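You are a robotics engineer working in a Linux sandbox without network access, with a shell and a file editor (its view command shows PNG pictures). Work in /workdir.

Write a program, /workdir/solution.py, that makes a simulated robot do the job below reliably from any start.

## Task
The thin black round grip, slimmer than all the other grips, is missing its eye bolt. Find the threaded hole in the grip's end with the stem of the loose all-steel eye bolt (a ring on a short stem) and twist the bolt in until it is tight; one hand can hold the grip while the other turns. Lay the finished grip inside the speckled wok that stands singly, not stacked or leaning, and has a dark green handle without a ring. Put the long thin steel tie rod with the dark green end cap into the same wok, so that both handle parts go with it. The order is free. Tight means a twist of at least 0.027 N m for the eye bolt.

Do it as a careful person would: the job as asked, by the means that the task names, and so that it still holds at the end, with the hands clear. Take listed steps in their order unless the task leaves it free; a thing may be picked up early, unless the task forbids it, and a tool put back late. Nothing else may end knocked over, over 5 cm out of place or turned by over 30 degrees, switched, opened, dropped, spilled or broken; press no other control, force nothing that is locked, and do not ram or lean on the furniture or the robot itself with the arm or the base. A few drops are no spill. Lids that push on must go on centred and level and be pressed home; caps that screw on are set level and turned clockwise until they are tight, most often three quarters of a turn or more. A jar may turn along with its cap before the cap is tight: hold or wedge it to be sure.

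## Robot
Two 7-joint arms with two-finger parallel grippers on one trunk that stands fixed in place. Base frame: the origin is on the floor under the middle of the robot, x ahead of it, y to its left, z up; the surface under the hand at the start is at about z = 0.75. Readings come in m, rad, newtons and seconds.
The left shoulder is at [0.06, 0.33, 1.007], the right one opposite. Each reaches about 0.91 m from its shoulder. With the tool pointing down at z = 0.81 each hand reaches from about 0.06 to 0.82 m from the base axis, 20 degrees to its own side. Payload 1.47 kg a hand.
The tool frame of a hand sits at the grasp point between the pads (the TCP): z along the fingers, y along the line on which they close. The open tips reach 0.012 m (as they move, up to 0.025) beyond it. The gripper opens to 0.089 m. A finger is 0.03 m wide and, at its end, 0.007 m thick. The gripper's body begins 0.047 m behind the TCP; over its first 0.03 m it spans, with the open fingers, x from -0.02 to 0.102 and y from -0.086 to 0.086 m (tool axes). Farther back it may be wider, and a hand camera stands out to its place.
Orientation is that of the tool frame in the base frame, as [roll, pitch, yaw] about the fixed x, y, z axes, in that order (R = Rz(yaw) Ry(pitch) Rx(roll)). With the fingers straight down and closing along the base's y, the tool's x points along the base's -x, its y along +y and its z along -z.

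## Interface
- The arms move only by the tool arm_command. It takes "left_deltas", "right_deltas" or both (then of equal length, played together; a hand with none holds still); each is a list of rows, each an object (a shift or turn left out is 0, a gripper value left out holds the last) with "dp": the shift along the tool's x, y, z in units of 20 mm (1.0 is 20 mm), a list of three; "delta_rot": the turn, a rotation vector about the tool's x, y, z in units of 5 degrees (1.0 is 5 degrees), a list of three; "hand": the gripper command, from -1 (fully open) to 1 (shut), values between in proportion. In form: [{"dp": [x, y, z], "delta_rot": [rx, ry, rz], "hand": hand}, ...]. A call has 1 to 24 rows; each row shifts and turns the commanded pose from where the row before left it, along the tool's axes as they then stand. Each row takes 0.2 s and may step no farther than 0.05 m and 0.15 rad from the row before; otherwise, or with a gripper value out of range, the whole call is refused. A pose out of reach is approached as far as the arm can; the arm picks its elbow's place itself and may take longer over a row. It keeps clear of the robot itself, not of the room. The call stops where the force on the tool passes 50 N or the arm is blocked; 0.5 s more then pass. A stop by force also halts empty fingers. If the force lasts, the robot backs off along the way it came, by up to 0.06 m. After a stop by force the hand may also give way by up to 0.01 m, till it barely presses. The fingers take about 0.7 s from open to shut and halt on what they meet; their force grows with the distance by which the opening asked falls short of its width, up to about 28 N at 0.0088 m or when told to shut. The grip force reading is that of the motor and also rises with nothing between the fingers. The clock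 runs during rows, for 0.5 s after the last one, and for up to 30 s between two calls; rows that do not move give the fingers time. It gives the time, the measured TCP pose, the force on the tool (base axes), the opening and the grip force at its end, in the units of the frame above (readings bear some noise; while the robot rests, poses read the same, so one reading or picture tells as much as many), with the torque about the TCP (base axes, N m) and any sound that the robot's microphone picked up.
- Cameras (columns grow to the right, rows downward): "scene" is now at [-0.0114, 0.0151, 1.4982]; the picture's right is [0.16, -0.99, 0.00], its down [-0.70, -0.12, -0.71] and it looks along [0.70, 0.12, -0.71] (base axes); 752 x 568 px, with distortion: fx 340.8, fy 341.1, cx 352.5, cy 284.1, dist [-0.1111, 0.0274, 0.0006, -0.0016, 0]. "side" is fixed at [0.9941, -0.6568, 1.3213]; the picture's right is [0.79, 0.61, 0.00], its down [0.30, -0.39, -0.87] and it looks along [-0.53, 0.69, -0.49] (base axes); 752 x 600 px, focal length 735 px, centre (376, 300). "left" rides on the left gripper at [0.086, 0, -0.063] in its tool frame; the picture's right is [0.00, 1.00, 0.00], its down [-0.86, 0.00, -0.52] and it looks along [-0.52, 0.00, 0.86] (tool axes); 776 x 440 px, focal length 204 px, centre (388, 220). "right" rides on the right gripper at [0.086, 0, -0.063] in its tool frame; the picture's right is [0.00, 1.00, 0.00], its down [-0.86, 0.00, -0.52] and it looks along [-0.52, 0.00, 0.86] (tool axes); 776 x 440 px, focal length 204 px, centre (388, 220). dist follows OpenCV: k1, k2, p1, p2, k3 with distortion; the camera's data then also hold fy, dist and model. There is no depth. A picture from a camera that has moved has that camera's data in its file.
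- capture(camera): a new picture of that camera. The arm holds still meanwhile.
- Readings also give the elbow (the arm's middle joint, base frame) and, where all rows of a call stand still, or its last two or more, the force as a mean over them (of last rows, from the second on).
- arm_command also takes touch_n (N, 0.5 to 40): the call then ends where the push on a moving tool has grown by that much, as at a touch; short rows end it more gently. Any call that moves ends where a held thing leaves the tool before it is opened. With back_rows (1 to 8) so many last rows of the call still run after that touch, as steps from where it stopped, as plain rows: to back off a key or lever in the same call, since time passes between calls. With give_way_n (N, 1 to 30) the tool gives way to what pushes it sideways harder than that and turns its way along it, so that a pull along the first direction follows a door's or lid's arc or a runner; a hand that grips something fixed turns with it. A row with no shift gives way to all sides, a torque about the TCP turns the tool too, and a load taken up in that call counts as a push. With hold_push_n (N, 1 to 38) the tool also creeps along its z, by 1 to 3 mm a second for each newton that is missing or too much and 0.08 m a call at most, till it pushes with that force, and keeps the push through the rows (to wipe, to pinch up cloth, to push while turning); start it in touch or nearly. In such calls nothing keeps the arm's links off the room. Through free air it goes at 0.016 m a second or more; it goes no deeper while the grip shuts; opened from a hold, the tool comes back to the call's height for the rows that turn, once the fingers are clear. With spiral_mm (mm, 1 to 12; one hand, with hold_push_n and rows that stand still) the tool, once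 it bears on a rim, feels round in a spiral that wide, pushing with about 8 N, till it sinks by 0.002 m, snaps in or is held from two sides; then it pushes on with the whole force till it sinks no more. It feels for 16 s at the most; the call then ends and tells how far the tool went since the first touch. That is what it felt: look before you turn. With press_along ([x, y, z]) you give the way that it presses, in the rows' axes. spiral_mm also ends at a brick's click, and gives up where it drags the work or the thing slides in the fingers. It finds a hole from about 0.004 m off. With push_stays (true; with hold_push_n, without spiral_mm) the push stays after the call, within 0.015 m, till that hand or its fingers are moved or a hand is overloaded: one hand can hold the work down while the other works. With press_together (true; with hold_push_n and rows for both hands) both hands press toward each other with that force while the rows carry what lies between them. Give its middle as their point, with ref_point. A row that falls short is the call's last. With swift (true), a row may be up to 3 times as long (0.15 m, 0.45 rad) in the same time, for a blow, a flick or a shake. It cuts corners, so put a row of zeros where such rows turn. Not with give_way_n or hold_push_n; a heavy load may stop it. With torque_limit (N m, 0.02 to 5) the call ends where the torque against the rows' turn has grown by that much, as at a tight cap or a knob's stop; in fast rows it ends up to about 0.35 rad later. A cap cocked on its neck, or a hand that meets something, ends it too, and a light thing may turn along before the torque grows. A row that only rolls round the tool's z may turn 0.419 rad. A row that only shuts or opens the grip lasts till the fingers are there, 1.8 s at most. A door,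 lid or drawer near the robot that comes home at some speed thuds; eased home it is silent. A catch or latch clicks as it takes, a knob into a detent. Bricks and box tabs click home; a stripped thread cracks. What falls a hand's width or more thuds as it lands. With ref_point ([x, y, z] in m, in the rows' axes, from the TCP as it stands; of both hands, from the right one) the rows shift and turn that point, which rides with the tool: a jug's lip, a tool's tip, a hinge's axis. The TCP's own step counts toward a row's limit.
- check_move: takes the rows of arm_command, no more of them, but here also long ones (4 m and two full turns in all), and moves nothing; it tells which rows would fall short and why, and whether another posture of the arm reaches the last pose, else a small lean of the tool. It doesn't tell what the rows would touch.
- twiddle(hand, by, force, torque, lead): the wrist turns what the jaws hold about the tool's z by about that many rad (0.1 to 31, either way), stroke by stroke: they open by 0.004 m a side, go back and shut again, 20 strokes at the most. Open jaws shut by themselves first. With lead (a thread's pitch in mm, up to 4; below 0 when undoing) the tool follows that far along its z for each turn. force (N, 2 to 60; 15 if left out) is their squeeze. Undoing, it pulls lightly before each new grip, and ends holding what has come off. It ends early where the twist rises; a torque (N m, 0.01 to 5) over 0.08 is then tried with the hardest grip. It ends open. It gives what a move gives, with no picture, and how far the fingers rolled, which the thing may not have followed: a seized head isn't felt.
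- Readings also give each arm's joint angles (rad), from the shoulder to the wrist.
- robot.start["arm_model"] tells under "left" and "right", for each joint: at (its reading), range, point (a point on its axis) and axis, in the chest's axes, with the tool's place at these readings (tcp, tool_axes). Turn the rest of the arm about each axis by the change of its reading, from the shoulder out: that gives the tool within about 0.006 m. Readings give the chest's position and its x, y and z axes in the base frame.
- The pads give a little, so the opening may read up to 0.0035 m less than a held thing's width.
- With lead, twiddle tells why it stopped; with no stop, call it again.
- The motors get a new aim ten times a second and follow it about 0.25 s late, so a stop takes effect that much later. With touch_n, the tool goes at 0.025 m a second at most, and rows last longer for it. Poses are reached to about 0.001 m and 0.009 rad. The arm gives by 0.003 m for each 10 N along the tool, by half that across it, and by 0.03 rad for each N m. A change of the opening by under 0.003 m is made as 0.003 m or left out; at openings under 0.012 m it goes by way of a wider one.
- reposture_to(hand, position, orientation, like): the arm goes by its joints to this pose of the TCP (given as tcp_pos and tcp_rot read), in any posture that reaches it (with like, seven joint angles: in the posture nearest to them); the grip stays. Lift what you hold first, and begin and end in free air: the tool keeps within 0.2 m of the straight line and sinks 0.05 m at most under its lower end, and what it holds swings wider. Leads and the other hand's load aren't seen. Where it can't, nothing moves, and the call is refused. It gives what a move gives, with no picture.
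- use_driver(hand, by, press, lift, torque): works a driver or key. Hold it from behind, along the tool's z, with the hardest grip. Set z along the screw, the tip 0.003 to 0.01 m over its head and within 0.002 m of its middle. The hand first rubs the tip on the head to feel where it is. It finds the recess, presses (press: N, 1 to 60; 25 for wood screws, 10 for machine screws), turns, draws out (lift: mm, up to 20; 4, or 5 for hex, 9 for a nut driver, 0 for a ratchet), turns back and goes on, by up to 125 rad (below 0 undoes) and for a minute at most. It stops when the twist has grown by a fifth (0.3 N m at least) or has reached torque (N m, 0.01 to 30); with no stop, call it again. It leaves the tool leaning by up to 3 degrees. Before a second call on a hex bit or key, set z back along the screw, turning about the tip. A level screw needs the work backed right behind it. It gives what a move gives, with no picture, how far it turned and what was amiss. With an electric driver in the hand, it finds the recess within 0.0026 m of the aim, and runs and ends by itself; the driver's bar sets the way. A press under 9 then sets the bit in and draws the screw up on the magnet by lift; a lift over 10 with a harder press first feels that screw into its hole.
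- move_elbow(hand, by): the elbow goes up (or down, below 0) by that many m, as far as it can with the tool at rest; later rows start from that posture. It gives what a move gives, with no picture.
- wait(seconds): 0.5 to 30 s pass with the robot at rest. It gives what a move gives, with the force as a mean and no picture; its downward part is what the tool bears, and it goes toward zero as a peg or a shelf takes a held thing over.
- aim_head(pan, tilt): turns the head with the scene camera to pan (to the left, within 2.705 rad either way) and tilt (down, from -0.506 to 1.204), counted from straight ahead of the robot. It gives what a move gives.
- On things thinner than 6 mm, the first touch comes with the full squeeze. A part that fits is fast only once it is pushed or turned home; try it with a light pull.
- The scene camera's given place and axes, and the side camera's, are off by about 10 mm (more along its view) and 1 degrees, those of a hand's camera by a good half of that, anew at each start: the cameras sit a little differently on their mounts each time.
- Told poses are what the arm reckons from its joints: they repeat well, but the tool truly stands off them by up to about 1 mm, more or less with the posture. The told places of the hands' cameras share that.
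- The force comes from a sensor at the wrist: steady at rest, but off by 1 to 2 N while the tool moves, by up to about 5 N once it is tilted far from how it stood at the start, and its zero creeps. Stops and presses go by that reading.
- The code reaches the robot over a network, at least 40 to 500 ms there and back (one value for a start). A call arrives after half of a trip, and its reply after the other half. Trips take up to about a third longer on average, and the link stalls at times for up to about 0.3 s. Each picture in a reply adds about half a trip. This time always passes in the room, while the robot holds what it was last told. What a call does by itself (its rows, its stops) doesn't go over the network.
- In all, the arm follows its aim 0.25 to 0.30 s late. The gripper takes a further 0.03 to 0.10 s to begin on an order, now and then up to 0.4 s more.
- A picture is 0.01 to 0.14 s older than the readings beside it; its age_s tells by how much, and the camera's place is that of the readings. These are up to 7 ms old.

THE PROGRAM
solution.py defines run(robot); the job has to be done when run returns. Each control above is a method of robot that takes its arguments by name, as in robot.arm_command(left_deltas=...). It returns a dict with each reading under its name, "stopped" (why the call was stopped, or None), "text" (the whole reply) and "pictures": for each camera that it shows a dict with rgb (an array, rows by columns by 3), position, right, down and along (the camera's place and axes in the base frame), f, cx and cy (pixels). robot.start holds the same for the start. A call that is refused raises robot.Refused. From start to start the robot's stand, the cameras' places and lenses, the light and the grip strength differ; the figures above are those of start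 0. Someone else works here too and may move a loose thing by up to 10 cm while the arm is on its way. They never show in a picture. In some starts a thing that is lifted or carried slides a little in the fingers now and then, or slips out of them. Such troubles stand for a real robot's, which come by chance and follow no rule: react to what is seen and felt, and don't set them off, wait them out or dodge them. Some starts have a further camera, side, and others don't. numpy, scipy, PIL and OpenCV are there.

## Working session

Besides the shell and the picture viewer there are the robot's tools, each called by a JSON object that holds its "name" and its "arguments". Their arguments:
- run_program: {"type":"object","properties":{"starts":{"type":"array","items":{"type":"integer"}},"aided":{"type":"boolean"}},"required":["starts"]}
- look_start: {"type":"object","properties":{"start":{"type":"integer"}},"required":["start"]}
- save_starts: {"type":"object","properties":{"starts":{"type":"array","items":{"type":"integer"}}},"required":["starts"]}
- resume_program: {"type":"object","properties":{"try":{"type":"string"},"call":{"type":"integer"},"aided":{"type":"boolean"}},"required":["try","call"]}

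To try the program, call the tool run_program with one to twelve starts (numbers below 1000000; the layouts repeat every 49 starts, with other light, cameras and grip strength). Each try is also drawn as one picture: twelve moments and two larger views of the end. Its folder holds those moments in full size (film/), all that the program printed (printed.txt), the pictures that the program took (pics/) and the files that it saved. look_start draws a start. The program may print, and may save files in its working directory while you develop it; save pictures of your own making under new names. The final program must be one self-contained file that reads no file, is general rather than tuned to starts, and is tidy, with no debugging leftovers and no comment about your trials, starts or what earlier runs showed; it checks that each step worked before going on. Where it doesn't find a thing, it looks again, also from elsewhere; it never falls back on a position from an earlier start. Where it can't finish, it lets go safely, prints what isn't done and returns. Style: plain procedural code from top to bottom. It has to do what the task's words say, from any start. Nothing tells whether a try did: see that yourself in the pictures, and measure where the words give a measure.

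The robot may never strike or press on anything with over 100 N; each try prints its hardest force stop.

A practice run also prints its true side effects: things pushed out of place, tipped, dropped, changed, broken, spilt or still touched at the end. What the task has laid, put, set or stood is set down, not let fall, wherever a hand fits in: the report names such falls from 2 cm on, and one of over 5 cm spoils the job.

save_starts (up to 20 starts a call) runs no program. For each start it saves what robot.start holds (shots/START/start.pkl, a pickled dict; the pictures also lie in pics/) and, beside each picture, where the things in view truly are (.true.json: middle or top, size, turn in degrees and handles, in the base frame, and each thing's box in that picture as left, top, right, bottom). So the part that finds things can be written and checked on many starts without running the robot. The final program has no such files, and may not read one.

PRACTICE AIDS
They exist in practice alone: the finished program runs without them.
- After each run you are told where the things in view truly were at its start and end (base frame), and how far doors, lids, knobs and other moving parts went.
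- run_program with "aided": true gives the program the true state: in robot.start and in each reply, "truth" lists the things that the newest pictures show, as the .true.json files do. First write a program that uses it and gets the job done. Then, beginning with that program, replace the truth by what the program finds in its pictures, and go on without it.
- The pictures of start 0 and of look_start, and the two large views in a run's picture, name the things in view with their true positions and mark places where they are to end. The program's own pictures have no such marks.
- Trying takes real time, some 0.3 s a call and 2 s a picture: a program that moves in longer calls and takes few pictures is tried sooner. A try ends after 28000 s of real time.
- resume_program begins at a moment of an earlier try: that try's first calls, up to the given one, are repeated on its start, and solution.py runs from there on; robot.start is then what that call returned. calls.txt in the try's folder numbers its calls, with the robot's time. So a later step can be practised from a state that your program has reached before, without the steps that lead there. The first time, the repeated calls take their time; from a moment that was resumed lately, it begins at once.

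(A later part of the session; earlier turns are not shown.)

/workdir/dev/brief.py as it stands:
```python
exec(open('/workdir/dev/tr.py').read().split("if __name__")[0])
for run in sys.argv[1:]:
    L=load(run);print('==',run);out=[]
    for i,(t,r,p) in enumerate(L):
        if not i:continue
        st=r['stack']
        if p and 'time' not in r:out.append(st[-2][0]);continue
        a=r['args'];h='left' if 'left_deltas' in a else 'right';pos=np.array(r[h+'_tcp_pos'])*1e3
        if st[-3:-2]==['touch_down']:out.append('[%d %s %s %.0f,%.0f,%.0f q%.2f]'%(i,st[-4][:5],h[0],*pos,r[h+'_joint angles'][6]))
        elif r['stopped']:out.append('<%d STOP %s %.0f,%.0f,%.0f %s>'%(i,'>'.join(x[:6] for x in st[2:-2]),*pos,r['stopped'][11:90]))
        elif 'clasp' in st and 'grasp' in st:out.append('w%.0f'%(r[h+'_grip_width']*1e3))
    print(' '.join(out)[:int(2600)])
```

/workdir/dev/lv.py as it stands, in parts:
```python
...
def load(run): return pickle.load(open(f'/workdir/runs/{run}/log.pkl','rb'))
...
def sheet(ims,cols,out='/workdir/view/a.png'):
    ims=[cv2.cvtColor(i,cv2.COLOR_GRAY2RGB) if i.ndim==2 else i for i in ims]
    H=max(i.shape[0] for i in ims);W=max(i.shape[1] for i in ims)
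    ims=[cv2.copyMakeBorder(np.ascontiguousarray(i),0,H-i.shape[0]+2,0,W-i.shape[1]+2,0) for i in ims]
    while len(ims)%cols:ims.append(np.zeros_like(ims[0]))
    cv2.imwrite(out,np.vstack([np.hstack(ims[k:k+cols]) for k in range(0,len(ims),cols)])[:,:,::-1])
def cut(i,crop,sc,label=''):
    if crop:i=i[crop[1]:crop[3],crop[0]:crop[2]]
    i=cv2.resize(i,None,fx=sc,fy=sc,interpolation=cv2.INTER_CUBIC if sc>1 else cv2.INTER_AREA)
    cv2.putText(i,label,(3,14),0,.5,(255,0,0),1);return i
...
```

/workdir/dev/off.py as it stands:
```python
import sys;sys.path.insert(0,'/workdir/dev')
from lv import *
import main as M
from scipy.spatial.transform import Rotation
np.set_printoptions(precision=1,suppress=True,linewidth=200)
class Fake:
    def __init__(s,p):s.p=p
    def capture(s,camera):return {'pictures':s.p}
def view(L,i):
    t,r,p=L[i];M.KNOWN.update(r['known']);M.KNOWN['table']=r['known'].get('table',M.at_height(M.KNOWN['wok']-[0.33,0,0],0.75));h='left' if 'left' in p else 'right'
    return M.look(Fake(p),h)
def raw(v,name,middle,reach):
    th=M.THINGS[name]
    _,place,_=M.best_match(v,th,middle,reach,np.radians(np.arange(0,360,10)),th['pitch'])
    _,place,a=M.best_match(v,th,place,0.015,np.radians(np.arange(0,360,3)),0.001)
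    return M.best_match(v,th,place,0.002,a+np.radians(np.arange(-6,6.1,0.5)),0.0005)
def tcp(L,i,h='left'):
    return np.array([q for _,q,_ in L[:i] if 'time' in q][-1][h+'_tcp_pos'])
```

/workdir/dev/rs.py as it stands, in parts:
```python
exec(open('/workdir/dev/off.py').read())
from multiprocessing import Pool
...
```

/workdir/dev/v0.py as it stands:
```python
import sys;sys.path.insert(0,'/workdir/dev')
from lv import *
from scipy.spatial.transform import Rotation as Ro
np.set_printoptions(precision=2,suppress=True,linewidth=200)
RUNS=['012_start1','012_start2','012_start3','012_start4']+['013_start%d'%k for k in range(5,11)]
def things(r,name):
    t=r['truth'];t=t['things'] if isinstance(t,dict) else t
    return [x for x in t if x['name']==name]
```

{"name": "run_program", "arguments": {"starts": [19,25,32,33,34,35,36,37,38,39,40,41], "aided": true}}

```text
start 19: the program ran to its end; ended at 595 s after 293 calls; force stops 0; side effects: none; picture: runs/022_start19/film.png
truly, at the start (base frame, m): thin round grip middle [0.306, -0.155, 0.761], turned -90.0 degrees; wok top [0.687, 0.048, 0.753], turned -75.0 degrees; handle tie rod middle [0.392, 0.063, 0.764], turned -90.0 degrees; speckled wok middle [0.687, 0.048, 0.794], turned -75.0 degrees; eye bolt middle [0.588, -0.288, 0.796], turned -90.0 degrees; tie rod end cap middle [0.365, 0.063, 0.764], slid to 0.0002 (shut 0.0, open 0.08); eye bolt middle [0.601, -0.239, 0.77], turned -90.0 degrees; eye bolt middle [0.369, -0.06, 0.752], turned -90.0 degrees; eye bolt middle [0.589, -0.338, 0.77], turned -90.0 degrees; eye bolt middle [0.607, -0.305, 0.77], turned -90.0 degrees; thick round grip middle [0.673, -0.288, 0.796], turned -90.0 degrees; wok handle middle [0.623, 0.28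, 0.811], turned -74.0 degrees; wok handle middle [0.697, -0.23, 0.793], turned -175.0 degrees; eyeless round grip middle [0.67, -0.272, 0.77], turned -90.0 degrees; wok handle middle [0.684, -0.342, 0.798], turned 3.0 degrees; patterned rag middle [0.631, -0.122, 0.752], its own corners [[0.563, -0.136, 0.755], [0.57, -0.1, 0.753], [0.694, -0.109, 0.753], [0.688, -0.145, 0.755]], 41% lying open
truly, at the end (base frame, m): thin round grip middle [0.649, 0.063, 0.768], turned 2.0 degrees; wok top [0.687, 0.048, 0.753], turned -75.0 degrees; handle tie rod middle [0.674, 0.04, 0.767], turned -7.0 degrees; speckled wok middle [0.687, 0.048, 0.794], turned -75.0 degrees; wok handle middle [0.623, 0.28, 0.811], turned -74.0 degrees; screw middle [0.648, 0.188, 0.807], turned 15.0 degrees; screw middle [0.663, 0.198, 0.818], turned 15.0 degrees; eye bolt middle [0.589, -0.338, 0.77], turned -90.0 degrees; bare wok middle [0.67, -0.524, 0.849], turned 108.0 degrees; eye bolt middle [0.588, -0.288, 0.796], turned -90.0 degrees; bare wok middle [0.67, -0.524, 0.842], turned 90.0 degrees; bare wok middle [0.67, -0.524, 0.834], turned 126.0 degrees; bare wok middle [0.67, -0.524, 0.827], turned 108.0 degrees; bare wok middle [0.67, -0.524, 0.82], turned 90.0 degrees; bare wok middle [0.67, -0.524, 0.813], turned 126.0 degrees; bare wok middle [0.67, -0.524, 0.806], turned 108.0 degrees
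truly, parts that move: tie rod end cap slides from 0 (shut) to 80 (open) mm: 0.2 at the start, 0.2 to 1.9 on the way, 1.8 at the end
Setback: the left hand was stopped on its way
Setback: the left hand was stopped on its way
Setback: the right hand was stopped on its way
Setback: the right hand was stopped on its way
Setback: the grip did not get over the rim
All done.

start 25: the program ran to its end; ended at 385 s after 169 calls; force stops 0; side effects: none; picture: runs/022_start25/film.png
truly, at the start (base frame, m): thin round grip middle [0.306, -0.155, 0.761], turned -90.0 degrees; wok top [0.687, 0.048, 0.753], turned -75.0 degrees; handle tie rod middle [0.392, 0.063, 0.764], turned -90.0 degrees; speckled wok middle [0.687, 0.048, 0.794], turned -75.0 degrees; eye bolt middle [0.369, -0.06, 0.752], turned -90.0 degrees; tie rod end cap middle [0.365, 0.063, 0.764], slid to 0.0002 (shut 0.0, open 0.08); eye bolt middle [0.588, -0.288, 0.796], turned -90.0 degrees; eye bolt middle [0.601, -0.239, 0.77], turned -90.0 degrees; nut middle [0.629, 0.195, 0.815], turned 16.0 degrees; wok handle middle [0.623, 0.28, 0.811], turned -74.0 degrees; patterned rag middle [0.631, -0.122, 0.752], its own corners [[0.563, -0.136, 0.755], [0.57, -0.1, 0.753], [0.694, -0.109, 0.753], [0.688, -0.145, 0.755]], 41% lying open; eye bolt middle [0.589, -0.338, 0.77], turned -90.0 degrees; nut middle [0.661, 0.205, 0.815], turned 16.0 degrees
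truly, at the end (base frame, m): thin round grip middle [0.649, 0.062, 0.767], turned 2.0 degrees; wok top [0.687, 0.048, 0.753], turned -75.0 degrees; handle tie rod middle [0.674, 0.046, 0.767], turned -10.0 degrees; speckled wok middle [0.687, 0.048, 0.794], turned -75.0 degrees; nut middle [0.629, 0.195, 0.815], turned 16.0 degrees; wok handle middle [0.623, 0.28, 0.811], turned -74.0 degrees; nut middle [0.661, 0.205, 0.815], turned 16.0 degrees; eye bolt middle [0.589, -0.338, 0.77], turned -90.0 degrees; bare wok middle [0.67, -0.524, 0.849], turned 108.0 degrees; eye bolt middle [0.588, -0.288, 0.796], turned -90.0 degrees; bare wok middle [0.67, -0.524, 0.842], turned 90.0 degrees; bare wok middle [0.67, -0.524, 0.834], turned 126.0 degrees; bare wok middle [0.67, -0.524, 0.827], turned 108.0 degrees; bare wok middle [0.67, -0.524, 0.82], turned 90.0 degrees; bare wok middle [0.67, -0.524, 0.813], turned 126.0 degrees; bare wok middle [0.67, -0.524, 0.806], turned 108.0 degrees
truly, parts that move: tie rod end cap slides from 0 (shut) to 80 (open) mm: 0.2 at the start, 0 to 0.2 on the way, 0 at the end
All done.

start 32: the program ran to its end; ended at 533 s after 236 calls; force stops 0; side effects: none; picture: runs/022_start32/film.png
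truly, at the start (base frame, m): thin round grip middle [0.356, -0.055, 0.761], turned -90.0 degrees; wok top [0.737, 0.148, 0.753], turned -75.0 degrees; handle tie rod middle [0.442, 0.163, 0.764], turned -90.0 degrees; speckled wok middle [0.737, 0.148, 0.794], turned -75.0 degrees; tie rod end cap middle [0.415, 0.163, 0.764], slid to 0.0002 (shut 0.0, open 0.08); eye bolt middle [0.638, -0.188, 0.796], turned -90.0 degrees; eye bolt middle [0.419, 0.04, 0.752], turned -90.0 degrees; nut middle [0.679, 0.295, 0.815], turned 16.0 degrees; wok handle middle [0.673, 0.379, 0.811], turned -74.0 degrees; eye bolt middle [0.651, -0.139, 0.77], turned -90.0 degrees; eye bolt middle [0.657, -0.205, 0.77], turned -90.0 degrees; eye bolt middle [0.639, -0.238, 0.77], turned -90.0 degrees; thick round grip middle [0.723, -0.188, 0.796], turned -90.0 degrees; wok handle middle [0.747, -0.13, 0.793], turned -175.0 degrees; patterned rag middle [0.681, -0.022, 0.752], its own corners [[0.613, -0.036, 0.755], [0.62, 0.0, 0.753], [0.744, -0.009, 0.753], [0.738, -0.045, 0.755]], 41% lying open; eyeless round grip middle [0.72, -0.172, 0.77], turned -90.0 degrees
truly, at the end (base frame, m): thin round grip middle [0.697, 0.163, 0.768], turned 175.0 degrees; wok top [0.737, 0.148, 0.753], turned -75.0 degrees; handle tie rod middle [0.725, 0.141, 0.767], turned -1.0 degrees; speckled wok middle [0.737, 0.148, 0.794], turned -75.0 degrees; nut middle [0.679, 0.295, 0.815], turned 16.0 degrees; wok handle middle [0.673, 0.38, 0.811], turned -74.0 degrees; eye bolt middle [0.691, 0.079, 0.767], turned -4.0 degrees; bare wok middle [0.72, -0.424, 0.849], turned 108.0 degrees; bare wok middle [0.72, -0.424, 0.842], turned 90.0 degrees; bare wok middle [0.72, -0.424, 0.834], turned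 126.0 degrees
truly, parts that move: tie rod end cap slides from 0 (shut) to 80 (open) mm: 0.2 at the start, 0.2 to 2.1 on the way, 1.9 at the end
Setback: the left hand was stopped on its way
Setback: the left hand was stopped on its way
Setback: the left hand was stopped on its way
Setback: the left hand was stopped on its way
All done.

start 33: the program ran to its end; ended at 505 s after 273 calls; force stops 0; side effects: none; picture: runs/022_start33/film.png
truly, at the start (base frame, m): thin round grip middle [0.406, -0.105, 0.761], turned -90.0 degrees; wok top [0.787, 0.098, 0.753], turned -75.0 degrees; handle tie rod middle [0.492, 0.113, 0.764], turned -90.0 degrees; speckled wok middle [0.787, 0.098, 0.794], turned -75.0 degrees; tie rod end cap middle [0.465, 0.113, 0.764], slid to 0.0002 (shut 0.0, open 0.08); eye bolt middle [0.469, -0.01, 0.752], turned -90.0 degrees; wok handle middle [0.723, 0.329, 0.811], turned -74.0 degrees; nut middle [0.761, 0.255, 0.815], turned 16.0 degrees
truly, at the end (base frame, m): thin round grip middle [0.751, 0.115, 0.767], turned 15.0 degrees; wok top [0.787, 0.098, 0.753], turned -75.0 degrees; handle tie rod middle [0.774, 0.096, 0.767], turned 4.0 degrees; speckled wok middle [0.787, 0.098, 0.794], turned -75.0 degrees; wok handle middle [0.723, 0.33, 0.811], turned -74.0 degrees
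truly, parts that move: tie rod end cap slides from 0 (shut) to 80 (open) mm: 0.2 at the start, -0 to 0.2 on the way, -0 at the end
Setback: the right hand was stopped on its way
Setback: the left hand cannot reach its aim
Setback: the right hand has no good hold
Setback: the right hand was stopped on its way
All done.

start 34: the program ran to its end; ended at 1194 s after 582 calls; force stops 0; side effects: none; picture: runs/022_start34/film.png
truly, at the start (base frame, m): thin round grip middle [0.306, -0.105, 0.761], turned -90.0 degrees; wok top [0.687, 0.098, 0.753], turned -75.0 degrees; handle tie rod middle [0.392, 0.113, 0.764], turned -90.0 degrees; speckled wok middle [0.687, 0.098, 0.794], turned -75.0 degrees; eye bolt middle [0.369, -0.01, 0.752], turned -90.0 degrees; eye bolt middle [0.588, -0.238, 0.796], turned -90.0 degrees; tie rod end cap middle [0.365, 0.113, 0.764], slid to 0.0002 (shut 0.0, open 0.08); eye bolt middle [0.601, -0.189, 0.77], turned -90.0 degrees; eye bolt middle [0.607, -0.255, 0.77], turned -90.0 degrees; eye bolt middle [0.589, -0.288, 0.77], turned -90.0 degrees; patterned rag middle [0.631, -0.072, 0.752], its own corners [[0.563, -0.086, 0.755], [0.57, -0.05, 0.753], [0.694, -0.059, 0.753], [0.688, -0.095, 0.755]], 41% lying open; thick round grip middle [0.673, -0.238, 0.796], turned -90.0 degrees; wok handle middle [0.697, -0.18, 0.793], turned -175.0 degrees; eyeless round grip middle [0.67, -0.222, 0.77], turned -90.0 degrees; thick round grip middle [0.687, -0.189, 0.77], turned -90.0 degrees; wok handle middle [0.623, 0.33, 0.811], turned -74.0 degrees
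truly, at the end (base frame, m): thin round grip middle [0.557, -0.005, 0.761], turned 172.0 degrees; wok top [0.687, 0.098, 0.753], turned -75.0 degrees; handle tie rod middle [0.653, 0.093, 0.767], turned 3.0 degrees; speckled wok middle [0.687, 0.098, 0.794], turned -75.0 degrees; eye bolt middle [0.357, 0.073, 0.752], turned 179.0 degrees; wok handle middle [0.623, 0.33, 0.811], turned -74.0 degrees; bare wok middle [0.67, -0.474, 0.849], turned 108.0 degrees; bare wok middle [0.67, -0.474, 0.842], turned 90.0 degrees; bare wok middle [0.67, -0.474, 0.834], turned 126.0 degrees; bare wok middle [0.67, -0.474, 0.827], turned 108.0 degrees; bare wok middle [0.67, -0.474, 0.82], turned 90.0 degrees; bare wok middle [0.67, -0.474, 0.813], turned 126.0 degrees; eye bolt middle [0.589, -0.288, 0.77], turned -90.0 degrees; bare wok middle [0.67, -0.474, 0.806], turned 108.0 degrees; tie rod end cap middle [0.655, 0.066, 0.767], slid to 0.0002 (shut 0.0, open 0.08); bare wok middle [0.67, -0.474, 0.798], turned 90.0 degrees
truly, parts that move: tie rod end cap slides from 0 (shut) to 80 (open) mm: 0.2 at the start, 0.2 to 0.3 on the way, 0.2 at the end
Setback: the left hand was stopped on its way
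Setback: the right hand was stopped on its way
Setback: the left hand was stopped on its way
Setback: the grip is not where it was seen
Setback: the grip is not where it was seen
Setback: the left hand was stopped on its way
Setback: the right hand was stopped on its way
Setback: the left hand was stopped on its way
Setback: the right hand was stopped on its way
Setback: the right hand was stopped on its way
Setback: the grip is not where it was seen
Setback: the grip is not where it was seen
Setback: the right hand was stopped on its way
Setback: the grip is not where it was seen
Not done: screwing the eye bolt tight, laying the grip into the wok

start 35: the program ran to its end; ended at 392 s after 172 calls; force stops 0; side effects: none; picture: runs/022_start35/film.png
truly, at the start (base frame, m): thin round grip middle [0.356, -0.105, 0.761], turned -90.0 degrees; wok top [0.737, 0.098, 0.753], turned -75.0 degrees; handle tie rod middle [0.442, 0.113, 0.764], turned -90.0 degrees; speckled wok middle [0.737, 0.098, 0.794], turned -75.0 degrees; tie rod end cap middle [0.415, 0.113, 0.764], slid to 0.0002 (shut 0.0, open 0.08); eye bolt middle [0.638, -0.238, 0.796], turned -90.0 degrees; eye bolt middle [0.419, -0.01, 0.752], turned -90.0 degrees; eye bolt middle [0.651, -0.189, 0.77], turned -90.0 degrees; eye bolt middle [0.639, -0.288, 0.77], turned -90.0 degrees; eye bolt middle [0.657, -0.255, 0.77], turned -90.0 degrees; wok handle middle [0.673, 0.329, 0.811], turned -74.0 degrees; thick round grip middle [0.723, -0.238, 0.796], turned -90.0 degrees; wok handle middle [0.747, -0.18, 0.793], turned -175.0 degrees; eyeless round grip middle [0.72, -0.222, 0.77], turned -90.0 degrees; wok handle middle [0.734, -0.292, 0.798], turned 3.0 degrees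; patterned rag middle [0.681, -0.072, 0.752], its own corners [[0.613, -0.086, 0.755], [0.62, -0.05, 0.753], [0.744, -0.059, 0.753], [0.738, -0.095, 0.755]], 41% lying open
truly, at the end (base frame, m): thin round grip middle [0.681, 0.11, 0.774], turned 5.0 degrees; wok top [0.737, 0.098, 0.753], turned -75.0 degrees; handle tie rod middle [0.712, 0.092, 0.767], turned 3.0 degrees; speckled wok middle [0.737, 0.098, 0.794], turned -75.0 degrees; wok handle middle [0.673, 0.33, 0.811], turned -74.0 degrees; bare wok middle [0.72, -0.474, 0.849], turned 108.0 degrees; bare wok middle [0.72, -0.474, 0.842], turned 90.0 degrees; bare wok middle [0.72, -0.474, 0.834], turned 126.0 degrees; eye bolt middle [0.639, -0.288, 0.77], turned -90.0 degrees; bare wok middle [0.72, -0.474, 0.827], turned 108.0 degrees
truly, parts that move: tie rod end cap slides from 0 (shut) to 80 (open) mm: 0.2 at the start, 0 to 0.2 on the way, 0.1 at the end
All done.

start 36: the program ran to its end; ended at 354 s after 173 calls; force stops 0; side effects: none; picture: runs/022_start36/film.png
truly, at the start (base frame, m): thin round grip middle [0.356, -0.055, 0.761], turned -90.0 degrees; wok top [0.737, 0.148, 0.753], turned -75.0 degrees; handle tie rod middle [0.442, 0.163, 0.764], turned -90.0 degrees; speckled wok middle [0.737, 0.148, 0.794], turned -75.0 degrees; tie rod end cap middle [0.415, 0.163, 0.764], slid to 0.0002 (shut 0.0, open 0.08); eye bolt middle [0.419, 0.04, 0.752], turned -90.0 degrees; nut middle [0.679, 0.295, 0.815], turned 16.0 degrees; wok handle middle [0.673, 0.379, 0.811], turned -74.0 degrees; eye bolt middle [0.638, -0.188, 0.796], turned -90.0 degrees; eye bolt middle [0.651, -0.139, 0.77], turned -90.0 degrees
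truly, at the end (base frame, m): thin round grip middle [0.697, 0.162, 0.769], turned 5.0 degrees; wok top [0.737, 0.148, 0.753], turned -75.0 degrees; handle tie rod middle [0.722, 0.148, 0.767], turned -21.0 degrees; speckled wok middle [0.737, 0.148, 0.794], turned -75.0 degrees; nut middle [0.679, 0.295, 0.815], turned 16.0 degrees; wok handle middle [0.673, 0.38, 0.811], turned -74.0 degrees; bare wok middle [0.72, -0.424, 0.849], turned 108.0 degrees; bare wok middle [0.72, -0.424, 0.842], turned 90.0 degrees; bare wok middle [0.72, -0.424, 0.834], turned 126.0 degrees; eye bolt middle [0.702, 0.078, 0.765], turned 5.0 degrees
truly, parts that move: tie rod end cap slides from 0 (shut) to 80 (open) mm: 0.2 at the start, -0 to 0.2 on the way, -0 at the end
All done.

start 37: the program ran to its end; ended at 381 s after 197 calls; force stops 0; side effects: none; picture: runs/022_start37/film.png
truly, at the start (base frame, m): thin round grip middle [0.406, -0.105, 0.761], turned -90.0 degrees; wok top [0.787, 0.098, 0.753], turned -75.0 degrees; handle tie rod middle [0.492, 0.113, 0.764], turned -90.0 degrees; speckled wok middle [0.787, 0.098, 0.794], turned -75.0 degrees; tie rod end cap middle [0.465, 0.113, 0.764], slid to 0.0002 (shut 0.0, open 0.08); eye bolt middle [0.469, -0.01, 0.752], turned -90.0 degrees; wok handle middle [0.723, 0.329, 0.811], turned -74.0 degrees; eye bolt middle [0.688, -0.238, 0.796], turned -90.0 degrees
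truly, at the end (base frame, m): thin round grip middle [0.751, 0.114, 0.767], turned 176.0 degrees; wok top [0.787, 0.098, 0.753], turned -75.0 degrees; handle tie rod middle [0.774, 0.098, 0.767], turned 2.0 degrees; speckled wok middle [0.787, 0.098, 0.794], turned -75.0 degrees; wok handle middle [0.723, 0.33, 0.811], turned -74.0 degrees
truly, parts that move: tie rod end cap slides from 0 (shut) to 80 (open) mm: 0.2 at the start, -0 to 0.2 on the way, -0 at the end
Setback: the left hand was stopped on its way
All done.

start 38: the program ran to its end; ended at 461 s after 224 calls; force stops 0; side effects: none; picture: runs/022_start38/film.png
truly, at the start (base frame, m): thin round grip middle [0.306, -0.105, 0.761], turned -90.0 degrees; wok top [0.687, 0.098, 0.753], turned -75.0 degrees; handle tie rod middle [0.392, 0.113, 0.764], turned -90.0 degrees; speckled wok middle [0.687, 0.098, 0.794], turned -75.0 degrees; tie rod end cap middle [0.365, 0.113, 0.764], slid to 0.0002 (shut 0.0, open 0.08); eye bolt middle [0.369, -0.01, 0.752], turned -90.0 degrees; eye bolt middle [0.588, -0.238, 0.796], turned -90.0 degrees; nut middle [0.629, 0.245, 0.815], turned 16.0 degrees; eye bolt middle [0.601, -0.189, 0.77], turned -90.0 degrees; wok handle middle [0.623, 0.33, 0.811], turned -74.0 degrees; eye bolt middle [0.607, -0.255, 0.77], turned -90.0 degrees; eye bolt middle [0.589, -0.288, 0.77], turned -90.0 degrees; patterned rag middle [0.631, -0.072, 0.752], its own corners [[0.563, -0.086, 0.755], [0.57, -0.05, 0.753], [0.694, -0.059, 0.753], [0.688, -0.095, 0.755]], 41% lying open
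truly, at the end (base frame, m): thin round grip middle [0.631, 0.112, 0.774], turned 3.0 degrees; wok top [0.687, 0.098, 0.753], turned -75.0 degrees; handle tie rod middle [0.657, 0.098, 0.767], turned 3.0 degrees; speckled wok middle [0.687, 0.098, 0.794], turned -75.0 degrees; nut middle [0.629, 0.245, 0.815], turned 16.0 degrees; wok handle middle [0.623, 0.33, 0.811], turned -74.0 degrees; bare wok middle [0.67, -0.474, 0.849], turned 108.0 degrees; bare wok middle [0.67, -0.474, 0.842], turned 90.0 degrees; bare wok middle [0.67, -0.474, 0.834], turned 126.0 degrees; bare wok middle [0.67, -0.474, 0.827], turned 108.0 degrees; bare wok middle [0.67, -0.474, 0.82], turned 90.0 degrees; bare wok middle [0.67, -0.474, 0.813], turned 126.0 degrees; eye bolt middle [0.589, -0.288, 0.77], turned -90.0 degrees; bare wok middle [0.67, -0.474, 0.806], turned 108.0 degrees; bare wok middle [0.67, -0.474, 0.798], turned 90.0 degrees; tie rod end cap middle [0.658, 0.071, 0.767], slid to 0.0001 (shut 0.0, open 0.08)
truly, parts that move: tie rod end cap slides from 0 (shut) to 80 (open) mm: 0.2 at the start, 0.1 to 0.2 on the way, 0.1 at the end
Setback: the thread did not catch
All done.

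start 39: the program ran to its end; ended at 422 s after 200 calls; force stops 0; side effects: none; picture: runs/022_start39/film.png
truly, at the start (base frame, m): thin round grip middle [0.356, -0.105, 0.761], turned -90.0 degrees; wok top [0.737, 0.098, 0.753], turned -75.0 degrees; handle tie rod middle [0.442, 0.113, 0.764], turned -90.0 degrees; speckled wok middle [0.737, 0.098, 0.794], turned -75.0 degrees; tie rod end cap middle [0.415, 0.113, 0.764], slid to 0.0002 (shut 0.0, open 0.08); eye bolt middle [0.419, -0.01, 0.752], turned -90.0 degrees; wok handle middle [0.673, 0.329, 0.811], turned -74.0 degrees; eye bolt middle [0.638, -0.238, 0.796], turned -90.0 degrees
truly, at the end (base frame, m): thin round grip middle [0.701, 0.114, 0.768], turned -8.0 degrees; wok top [0.737, 0.098, 0.753], turned -75.0 degrees; handle tie rod middle [0.726, 0.096, 0.767], turned -5.0 degrees; speckled wok middle [0.737, 0.098, 0.794], turned -75.0 degrees; wok handle middle [0.673, 0.33, 0.811], turned -74.0 degrees; bare wok middle [0.72, -0.474, 0.849], turned 108.0 degrees; bare wok middle [0.72, -0.474, 0.842], turned 90.0 degrees; bare wok middle [0.72, -0.474, 0.834], turned 126.0 degrees; eye bolt middle [0.639, -0.288, 0.77], turned -90.0 degrees; bare wok middle [0.72, -0.474, 0.827], turned 108.0 degrees
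truly, parts that move: tie rod end cap slides from 0 (shut) to 80 (open) mm: 0.2 at the start, 0.2 to 3.2 on the way, 3.1 at the end
Setback: the left hand was stopped on its way
Setback: the left hand was stopped on its way
All done.

start 40: the program ran to its end; ended at 325 s after 172 calls; force stops 0; side effects: none; picture: runs/022_start40/film.png
truly, at the start (base frame, m): thin round grip middle [0.306, -0.105, 0.761], turned -90.0 degrees; wok top [0.687, 0.098, 0.753], turned -75.0 degrees; handle tie rod middle [0.392, 0.113, 0.764], turned -90.0 degrees; speckled wok middle [0.687, 0.098, 0.794], turned -75.0 degrees; tie rod end cap middle [0.365, 0.113, 0.764], slid to 0.0002 (shut 0.0, open 0.08); eye bolt middle [0.369, -0.01, 0.752], turned -90.0 degrees; nut middle [0.629, 0.245, 0.815], turned 16.0 degrees; eye bolt middle [0.588, -0.238, 0.796], turned -90.0 degrees; wok handle middle [0.623, 0.33, 0.811], turned -74.0 degrees; eye bolt middle [0.601, -0.189, 0.77], turned -90.0 degrees
truly, at the end (base frame, m): thin round grip middle [0.652, 0.111, 0.767], turned 4.0 degrees; wok top [0.687, 0.098, 0.753], turned -75.0 degrees; handle tie rod middle [0.677, 0.098, 0.767], turned -168.0 degrees; speckled wok middle [0.687, 0.098, 0.794], turned -75.0 degrees; nut middle [0.629, 0.245, 0.815], turned 16.0 degrees; wok handle middle [0.623, 0.33, 0.811], turned -74.0 degrees; bare wok middle [0.67, -0.474, 0.849], turned 108.0 degrees; bare wok middle [0.67, -0.474, 0.842], turned 90.0 degrees; bare wok middle [0.67, -0.474, 0.834], turned 126.0 degrees; bare wok middle [0.67, -0.474, 0.827], turned 108.0 degrees; bare wok middle [0.67, -0.474, 0.82], turned 90.0 degrees; bare wok middle [0.67, -0.474, 0.813], turned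 126.0 degrees; eye bolt middle [0.589, -0.288, 0.77], turned -90.0 degrees; bare wok middle [0.67, -0.474, 0.806], turned 108.0 degrees; bare wok middle [0.67, -0.474, 0.798], turned 90.0 degrees; bare wok middle [0.67, -0.474, 0.791], turned 126.0 degrees
truly, parts that move: tie rod end cap slides from 0 (shut) to 80 (open) mm: 0.2 at the start, 0.1 to 0.2 on the way, 0.1 at the end
All done.

start 41: the program ran to its end; ended at 345 s after 181 calls; force stops 0; side effects: none; picture: runs/022_start41/film.png
truly, at the start (base frame, m): thin round grip middle [0.356, -0.105, 0.761], turned -90.0 degrees; wok top [0.737, 0.098, 0.753], turned -75.0 degrees; handle tie rod middle [0.442, 0.113, 0.764], turned -90.0 degrees; speckled wok middle [0.737, 0.098, 0.794], turned -75.0 degrees; eye bolt middle [0.419, -0.01, 0.752], turned -90.0 degrees; tie rod end cap middle [0.415, 0.113, 0.764], slid to 0.0002 (shut 0.0, open 0.08); eye bolt middle [0.638, -0.238, 0.796], turned -90.0 degrees
truly, at the end (base frame, m): thin round grip middle [0.703, 0.114, 0.767], turned -3.0 degrees; wok top [0.737, 0.098, 0.753], turned -75.0 degrees; handle tie rod middle [0.726, 0.099, 0.767], turned -1.0 degrees; speckled wok middle [0.737, 0.098, 0.794], turned -75.0 degrees; wok handle middle [0.673, 0.33, 0.811], turned -74.0 degrees; nut middle [0.711, 0.255, 0.815], turned 16.0 degrees; bare wok middle [0.72, -0.474, 0.849], turned 108.0 degrees; bare wok middle [0.72, -0.474, 0.842], turned 90.0 degrees; bare wok middle [0.72, -0.474, 0.834], turned 126.0 degrees; eye bolt middle [0.639, -0.288, 0.77], turned -90.0 degrees; bare wok middle [0.72, -0.474, 0.827], turned 108.0 degrees
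truly, parts that move: tie rod end cap slides from 0 (shut) to 80 (open) mm: 0.2 at the start, 0.1 to 0.2 on the way, 0.1 at the end
All done.
```

```bash
cd /workdir; python3 dev/slips.py '022_*' | cut -c1-220; python3 dev/brief.py 022_start34
```

```text
022_start19 43 fit_bol>hand_ov>hold_le l w29 wok 686 44 from 366 -20 875 at 367 -20 875 stoppe /15 ->  bolt(338 6 752 y1.0) grip(306 -155 761 y-90.0) rod(653 40 767 y2.0)
022_start19 59 fit_bol>hand_ov>hold_le l w29 wok 686 44 from 366 -20 875 at 366 -20 875 stoppe /15 ->  bolt(267 -29 752 y-27.0) grip(306 -155 761 y-90.0) rod(653 40 767 y2.0)
022_start19 102 fit_bol>pick>grasp>approac>make_ro>travel r w4 wok 686 44 from 346 -220 861 at 346 -356 860 stoppe /4 ->  bolt(345 -300 752 y-175.0) grip(306 -155 761 y-90.0)
022_start19 123 fit_bol>pick_bo>pick>set_dow>travel r w42 wok 686 44 from 346 -300 813 at 350 -203 827 stoppe /9 ->  bolt(366 -229 752 y141.0) grip(306 -155 761 y-90.0)
022_start32 41 fit_bol>pick_bo>pick>grasp>shift l w29 wok 736 146 from 424 39 776 at 424 40 813 stoppe /5 ->  bolt(419 40 752 y-82.0) grip(356 -55 761 y-90.0) rod(705 141 767 y1.0)
022_start32 59 fit_bol>hand_ov>hold_le l w29 wok 736 146 from 416 -20 875 at 417 -21 874 stoppe /15 ->  bolt(442 32 752 y-164.0) grip(356 -81 761 y90.0)
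022_start32 74 fit_bol>hand_ov>hold_le l w29 wok 736 146 from 416 -20 874 at 416 -20 876 stoppe /15 ->  bolt(408 0 752 y-51.0) grip(356 -81 761 y90.0)
022_start32 212 put_gri>lay_in_>travel l w22 wok 736 146 from 417 -21 873 at 446 83 882 stoppe /4 ->  bolt(432 -31 761 y-11.0) grip(448 52 761 y169.0) rod(705 141 767 y1.0)
022_start33 85 fit_bol>bring_r>travel r w4 wok 788 96 from 443 -324 860 at 459 -95 1010 stoppe /7 ->  bolt(480 -123 752 y-56.0) grip(468 177 775 y91.0)
022_start33 205 recover>shift r w0 wok 788 96 from 460 -35 955 at 460 -35 984 stoppe /4 ->  bolt(400 177 773 y90.0) grip(486 177 766 y-100.0)
022_start34 77 fit_bol>pick>grasp>shift l w22 wok 686 94 from 275 -104 777 at 276 -104 816 stoppe /5 ->  grip(306 -157 761 y91.0)
022_start34 96 fit_bol>bring_r>travel r w0 wok 686 94 from 362 -94 1011 at 362 -77 1004 stoppe /2 ->  bolt(348 -118 752 y-16.0) grip(557 -5 761 y172.0)
022_start34 99 recover>set_dow>travel l w22 wok 686 94 from 364 -20 875 at 364 -20 875 stoppe /12 ->  bolt(348 -118 752 y-16.0) grip(557 -5 761 y172.0)
022_start34 233 fit_bol>pick_bo>pick>grasp>shift l w29 wok 686 94 from 357 74 775 at 356 74 814 stoppe /5 ->  bolt(362 47 752 y-94.0) grip(557 -5 761 y172.0) rod(653 93 767 y3.0)
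022_start34 282 fit_bol>pick>set_dow>travel r w4 wok 686 94 from 346 -440 859 at 358 68 860 stoppe /13 ->  bolt(359 45 752 y174.0) grip(557 -5 761 y172.0) rod(653 93 767 y3.0)
022_start34 297 fit_bol>hand_ov>hold_le>travel l w29 wok 686 94 from 359 43 814 at 362 14 842 stoppe /17 ->  bolt(356 20 752 y71.0) grip(557 -5 761 y172.0)
022_start34 333 fit_bol>pick>search>make_ro>travel r w4 wok 686 94 from 362 -35 952 at 344 -220 859 stoppe /6 ->  bolt(365 -204 752 y14.0)
022_start34 369 fit_bol>pick>search>make_ro>travel r w4 wok 686 94 from 362 -36 952 at 346 -198 870 stoppe /6 ->  bolt(371 -168 752 y139.0) grip(557 -5 761 y172.0)
022_start34 522 fit_bol>pick>search>make_ro>travel r w4 wok 686 94 from 361 -36 953 at 345 -220 859 stoppe /6 ->  bolt(349 -189 752 y172.0)
022_start37 173 put_gri>lay_in_ l w22 wok 786 100 from 505 70 885 at 513 72 884 stoppe /3 ->  bolt(464 32 761 y178.0) grip(467 116 761 y178.0) rod(759 97 767 y1.0)
022_start39 43 fit_bol>hand_ov>hold_le l w29 wok 738 100 from 420 -21 876 at 420 -21 874 stoppe /15 ->  bolt(441 -69 752 y-106.0) grip(355 -108 761 y-93.0)
022_start39 176 put_gri>lay_in_>travel l w22 wok 738 100 from 422 -20 876 at 458 70 885 stoppe /3 ->  bolt(458 -15 761 y-3.0) grip(462 70 761 y-3.0) rod(705 95 767 y1.0)
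== 022_start34
g g f s a a [18 grasp l 368,113,773 q-2.60] w28 l [27 lay_i l 655,69,780 q-1.26] s a a [39 grasp l 375,-10,774 q-2.36] w29 [47 hand_ r 361,-43,916 q-2.18] s a a [74 grasp l 275,-105,774 q-1.94] w22 <77 STOP persis>fit_bo>pick>grasp>shift>move 276,-104,816 row 5 (left hand): the held thing left the tool; the commanded pose is now the > s a a [89 grasp l 276,-158,774 q-1.86] w22 <96 STOP persis>fit_bo>bring_>travel>move 362,-77,1004 row 1 (right hand): the held thing left the tool; the commanded pose is now the> <99 STOP persis>recove>set_do>travel>move 364,-20,875 row 12 (left hand): the held thing left the tool; the commanded pose is now the> s a a [110 grasp l 350,-114,774 q-0.71] w29 [118 hand_ r 361,-42,914 q-2.19] s s s s s [148 set_d r 357,69,791 q-2.94] [149 set_d r 357,68,791 q-2.98] p p a s a a [172 grasp l 357,76,774 q-0.76] w29 [180 hand_ r 360,-41,915 q-2.21] s s s s s [210 set_d r 357,68,792 q-2.91] [211 set_d r 357,69,792 q-2.90] a s a a [231 grasp l 356,74,774 q-0.72] w29 <233 STOP persis>fit_bo>pick_b>pick>grasp>shift>move 356,74,814 row 5 (left hand): the held thing left the tool; the commanded pose is now the > s a a [246 grasp l 360,49,774 q0.94] w29 [255 hand_ r 361,-43,915 q-2.23] s s s s <282 STOP persis>fit_bo>pick>set_do>travel>move 358,68,860 row 13 (right hand): the held thing left the tool; the commanded pose is now th> s a a [294 grasp l 359,42,774 q2.31] w29 <297 STOP persis>fit_bo>hand_o>hold_l>travel>move 362,14,842 row 16 (left hand): the held thing left the tool; the commanded pose is now the> s a a [310 grasp l 353,23,774 q0.58] w29 [319 hand_ r 361,-42,914 q-2.24] <333 STOP persis>fit_bo>pick>search>make_r>travel>move 344,-220,859 row 6 (right hand): the held thing left the tool; the commanded pose is now the> s a a [345 grasp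 l 366,-199,774 q0.01] w29 [355 hand_ r 360,-42,914 q-2.24] <369 STOP persis>fit_bo>pick>search>make_r>travel>move 346,-198,870 row 6 (right hand): the held thing left the tool; the commanded pose is now the> s a a [383 grasp l 376,-165,774 q-0.89] w29 [391 hand_ r 361,-42,915 q-2.25] s s s s s [422 set_d r 357,69,792 q-2.74] [423 set_d r 358,69,792 q-2.74] a s a a [441 grasp l 357,75,774 q-0.92] w29 [450 hand_ r 360,-42,915 q-2.27] s s s s s [480 set_d r 358,67,791 q-2.62] [481 set_d r 358,67,791 q-2.61] a s a a [499 grasp l 359,75,774 q-0.87] w29 [508 hand_ r 360,-42,916 q-2.30] <522 STOP persis>fit_bo>pick>search>make_r>travel>move 345,-220,859 row 6 (right hand): the held thing left the tool; the commanded pose is now the> s a a [534 grasp l 352,-184,774 q-0.47] w29 [542 hand_ r 361,-42,915 q-2.
```

```bash
cd /workdir; python3 dev/tr.py 022_start34 93 104 | cut -c1-260; python3 - <<'E'
exec(open('/workdir/dev/off.py').read())
L=load('022_start34')
ims=[cut(p['left']['rgb'],None,1,str(i)) for i,(t,r,p) in enumerate(L) if t=='search' and 'left' in p and 120<i<147]
sheet(ims[:4],2)
E
ls runs/022_start34/film
```

```text
 93 171.4 run>persist>fit_bolt>hold_leve>travel>move l 364.1 -19.9 875.1 F[ 0.1  0.  -0.6] Tz0.00 w22.1 q-2.28 grip/l -29.9 0.2 16.0 y88.0 t90 bolt/r 0.5 -0.8 22.0 y-32.0 t0  
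 94 175.2 run>persist>fit_bolt>hold_leve>move l 364.4 -19.6 875.5 F[-0.3 -0.8 -0.8] Tz0.06 w22.1 q-2.85 grip/l -30.5 0.9 15.8 y90.0 t0 bolt/r 0.5 -0.7 22.0 y-32.0 t0  
 95 177.5 run>persist>fit_bolt>bring_rig>travel>move r 362.3 -94.1 1011.0 F[-0.1  0.3 -0.3] Tz0.00 w0.0 q-2.23 grip/l -31.0 0.7 16.5 y89.0 t0  
 96 178.5 run>persist>fit_bolt>bring_rig>travel>move r 361.7 -77.4 1004.0 F[ 0.   0.3 -0.4] Tz0.01 w0.0 q-2.21 grip/l -30.9 0.7 16.4 y89.0 t0 row 1 (right hand): the held thing left the tool; t ['heard: thud']
 97 180.8 run>persist>recover>shift>move r 360.8 -78.0 1053.0 F[-0.1  0.3 -0.4] Tz0.00 w0.0 q-2.21 grip/l -30.9 0.7 16.6 y89.0 t0  
 98 183.2 run>persist>recover>make_room>travel>move r 343.6 -240.4 860.9 F[-0.1  0.1 -0.6] Tz0.01 w0.0 q-2.53 grip/l -30.9 0.8 16.5 y89.0 t0  
 99 186.2 run>persist>recover>set_down>travel>move l 364.5 -19.8 875.4 F[-0.1  0.  -0.2] Tz-0.01 w0.0 q-0.87 row 12 (left hand): the held thing left the tool; t 
100 188.7 run>persist>recover>park>travel>move r 319.3 -481.1 1019.9 F[-0.1  0.4 -0.5] Tz-0.01 w0.0 q-2.34  
101 191.5 run>persist>fit_bolt>pick_bolt>pick>search>travel>move l 390.3 0.5 1029.4 F[ 0.3  0.1 -0.2] Tz-0.01 w0.0 q-2.37  
102 run>persist>fit_bolt>pick_bolt>pick>search>look capture
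103 196.3 run>persist>fit_bolt>pick_bolt>pick>grasp>jaws l 390.0 0.2 1029.9 F[ 0.1  0.  -0.1] Tz-0.01 w60.5 q-2.36  
104 199.2 run>persist>fit_bolt>pick_bolt>pick>grasp>approach>travel>move l 352.3 -104.2 880.4 F[-0.1 -0.1 -0.1] Tz-0.01 w60.5 q-0.82  
00_0s.png
01_39s.png
02_91s.png
03_133s.png
04_189s.png
05_268s.png
06_413s.png
07_571s.png
08_711s.png
09_832s.png
10_1029s.png
11_1194s.png
```

View /workdir/view/a.png

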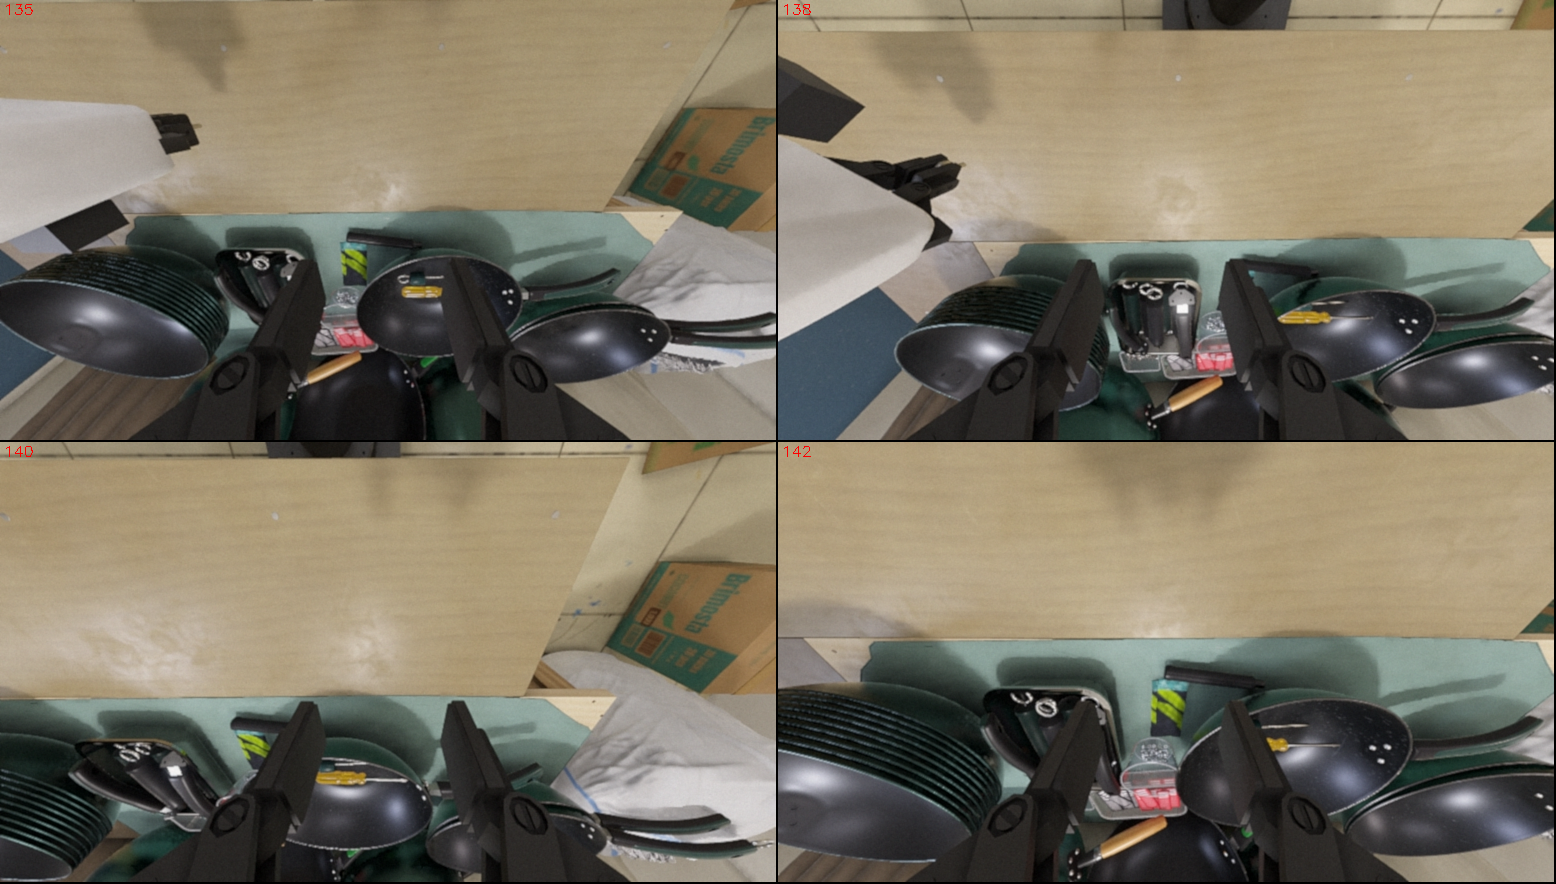

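```bash
cd /workdir; python3 dev/brief.py 022_start33 022_start38 022_start19 022_start35| cut -c1-2300
```

```text
== 022_start33
g g f s a a [18 grasp l 468,112,773 q-2.96] w28 l [27 lay_i l 758,71,781 q-1.42] s a a [39 grasp l 474,-10,774 q-2.78] w29 [47 hand_ r 458,-42,915 q-2.40] s a a a a a [79 grasp l 406,-63,774 q-1.90] w22 <85 STOP persis>fit_bo>bring_>travel>move 459,-95,1010 row 7 (right hand): the held thing left the tool; the commanded pose is now the> [91 set_d l 437,177,791 q-2.85] [92 set_d l 438,177,776 q-2.90] s a a [106 grasp l 477,-124,774 q1.20] w29 [116 hand_ r 459,-42,916 q-2.39] s a a [142 grasp l 438,181,774 q-2.77] w22 [151 start r 460,-37,961 q-2.36] <152 STOP persis>fit_bo 459,-34,955 row 2 (right hand): it sank and bears again, or is held from two sides; the com> <205 STOP persis>recove>shift>move 460,-35,984 row 3 (right hand): the held thing left the tool; the commanded pose is now the> [210 set_d l 437,177,787 q-2.76] [211 set_d l 436,177,778 q-2.75] s a a [224 grasp l 455,179,774 q-2.76] w22 <257 STOP persis>fit_bo>screw_ 460,-35,952 row 22 (right hand): the torque grew by the amount asked; the commanded pose is> l [269 lay_i l 728,82,794 q-1.16]
== 022_start38
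g g f s a a [18 grasp l 368,112,774 q-2.55] w28 l [27 lay_i l 657,74,781 q-1.18] s a a [40 grasp l 377,-10,774 q-2.28] w29 [50 hand_ r 367,-42,914 q-2.19] s a a [76 grasp l 277,-105,774 q-1.84] w22 [86 start r 368,-35,954 q-2.20] <87 STOP persis>fit_bo 374,-49,927 row 2 (right hand): it sank and bears again, or is held from two sides; the com> [98 start r 368,-35,946 q-2.19] <99 STOP persis>fit_bo 369,-52,918 row 2 (right hand): it sank and bears again, or is held from two sides; the com> [111 set_d l 346,175,795 q-2.67] [112 set_d l 345,175,783 q-2.65] s a a [124 grasp l 346,178,774 q-2.68] w22 [135 start r 368,-35,959 q-2.16] <207 STOP persis>fit_bo>screw_ 367,-39,950 row 23 (right hand): the torque grew by the amount asked; the commanded pose is> l [220 lay_i l 627,82,802 q-1.00]
== 022_start19
g g f s a a [18 grasp l 367,62,773 q-2.50] w28 l [27 lay_i l 654,18,781 q-1.18] s a a [39 grasp l 374,-60,774 q-2.28] w29 <43 STOP persis>fit_bo>hand_o>hold_l>move 367,-20,875 row 9 (left hand): the held thing left the tool; the commanded pose is now the > s a a [55 grasp l 338,10,774 q-0.67] w29 <59 STOP persis>fit_bo>hand_o>hold_l>move 366,-20,875 row 11 (left hand): the held thing left the tool; the commanded pose is now the> s a a [72 grasp l 266,-33,774 q2.33] w29 [83 hand_ r 363,-42,914 q-2.10] s <102 STOP persis>fit_bo>pick>grasp>approa>make_r>travel>move 346,-356,860 row 4 (right hand): the held thing left the tool; the commanded pose is now the> s p p a a [119 grasp r 346,-300,772 q-2.73] w42 <123 STOP persis>fit_bo>pick_b>pick>set_do>travel>move 350,-203,827 row 3 (right hand): the held thing left the tool; the commanded pose is now the> s a a [134 grasp l 368,-227,774 q-0.89] w29 [142 hand_ r 362,-42,914 q-2.19] s a a a a [172 grasp l 323,-138,774 q-1.55] w22 [182 start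 r 363,-36,958 q-2.19] <254 STOP persis>fit_bo>screw_ 364,-36,952 row 23 (right hand): the torque grew by the amount asked; the commanded pose is> <262 STOP persis>put_gr>lay_in 539,26,886 row 8 (left hand): the force on the tool changed by as much as was asked; the c> [266 set_d l 342,130,789 q-2.57] [267 set_d l 342,130,786 q-2.56] s a a [280 grasp l 356,130,774 q-2.50] w22 l [289 lay_i l 622,30,796 q-0.82]
== 022_start35
g g f s a a [18 grasp l 418,113,772 q-2.92] w28 l [27 lay_i l 704,68,778 q-1.44] s a a [40 grasp l 424,-10,773 q-2.74] w29 [50 hand_ r 415,-43,915 q-2.30] s a a [76 grasp l 326,-104,773 q-2.33] w22 [85 start r 417,-35,957 q-2.27] <157 STOP persis>fit_bo>screw_ 417,-35,952 row 23 (right hand): the torque grew by the amount asked; the commanded pose is> l [168 lay_i l 674,78,797 q-1.37]
```

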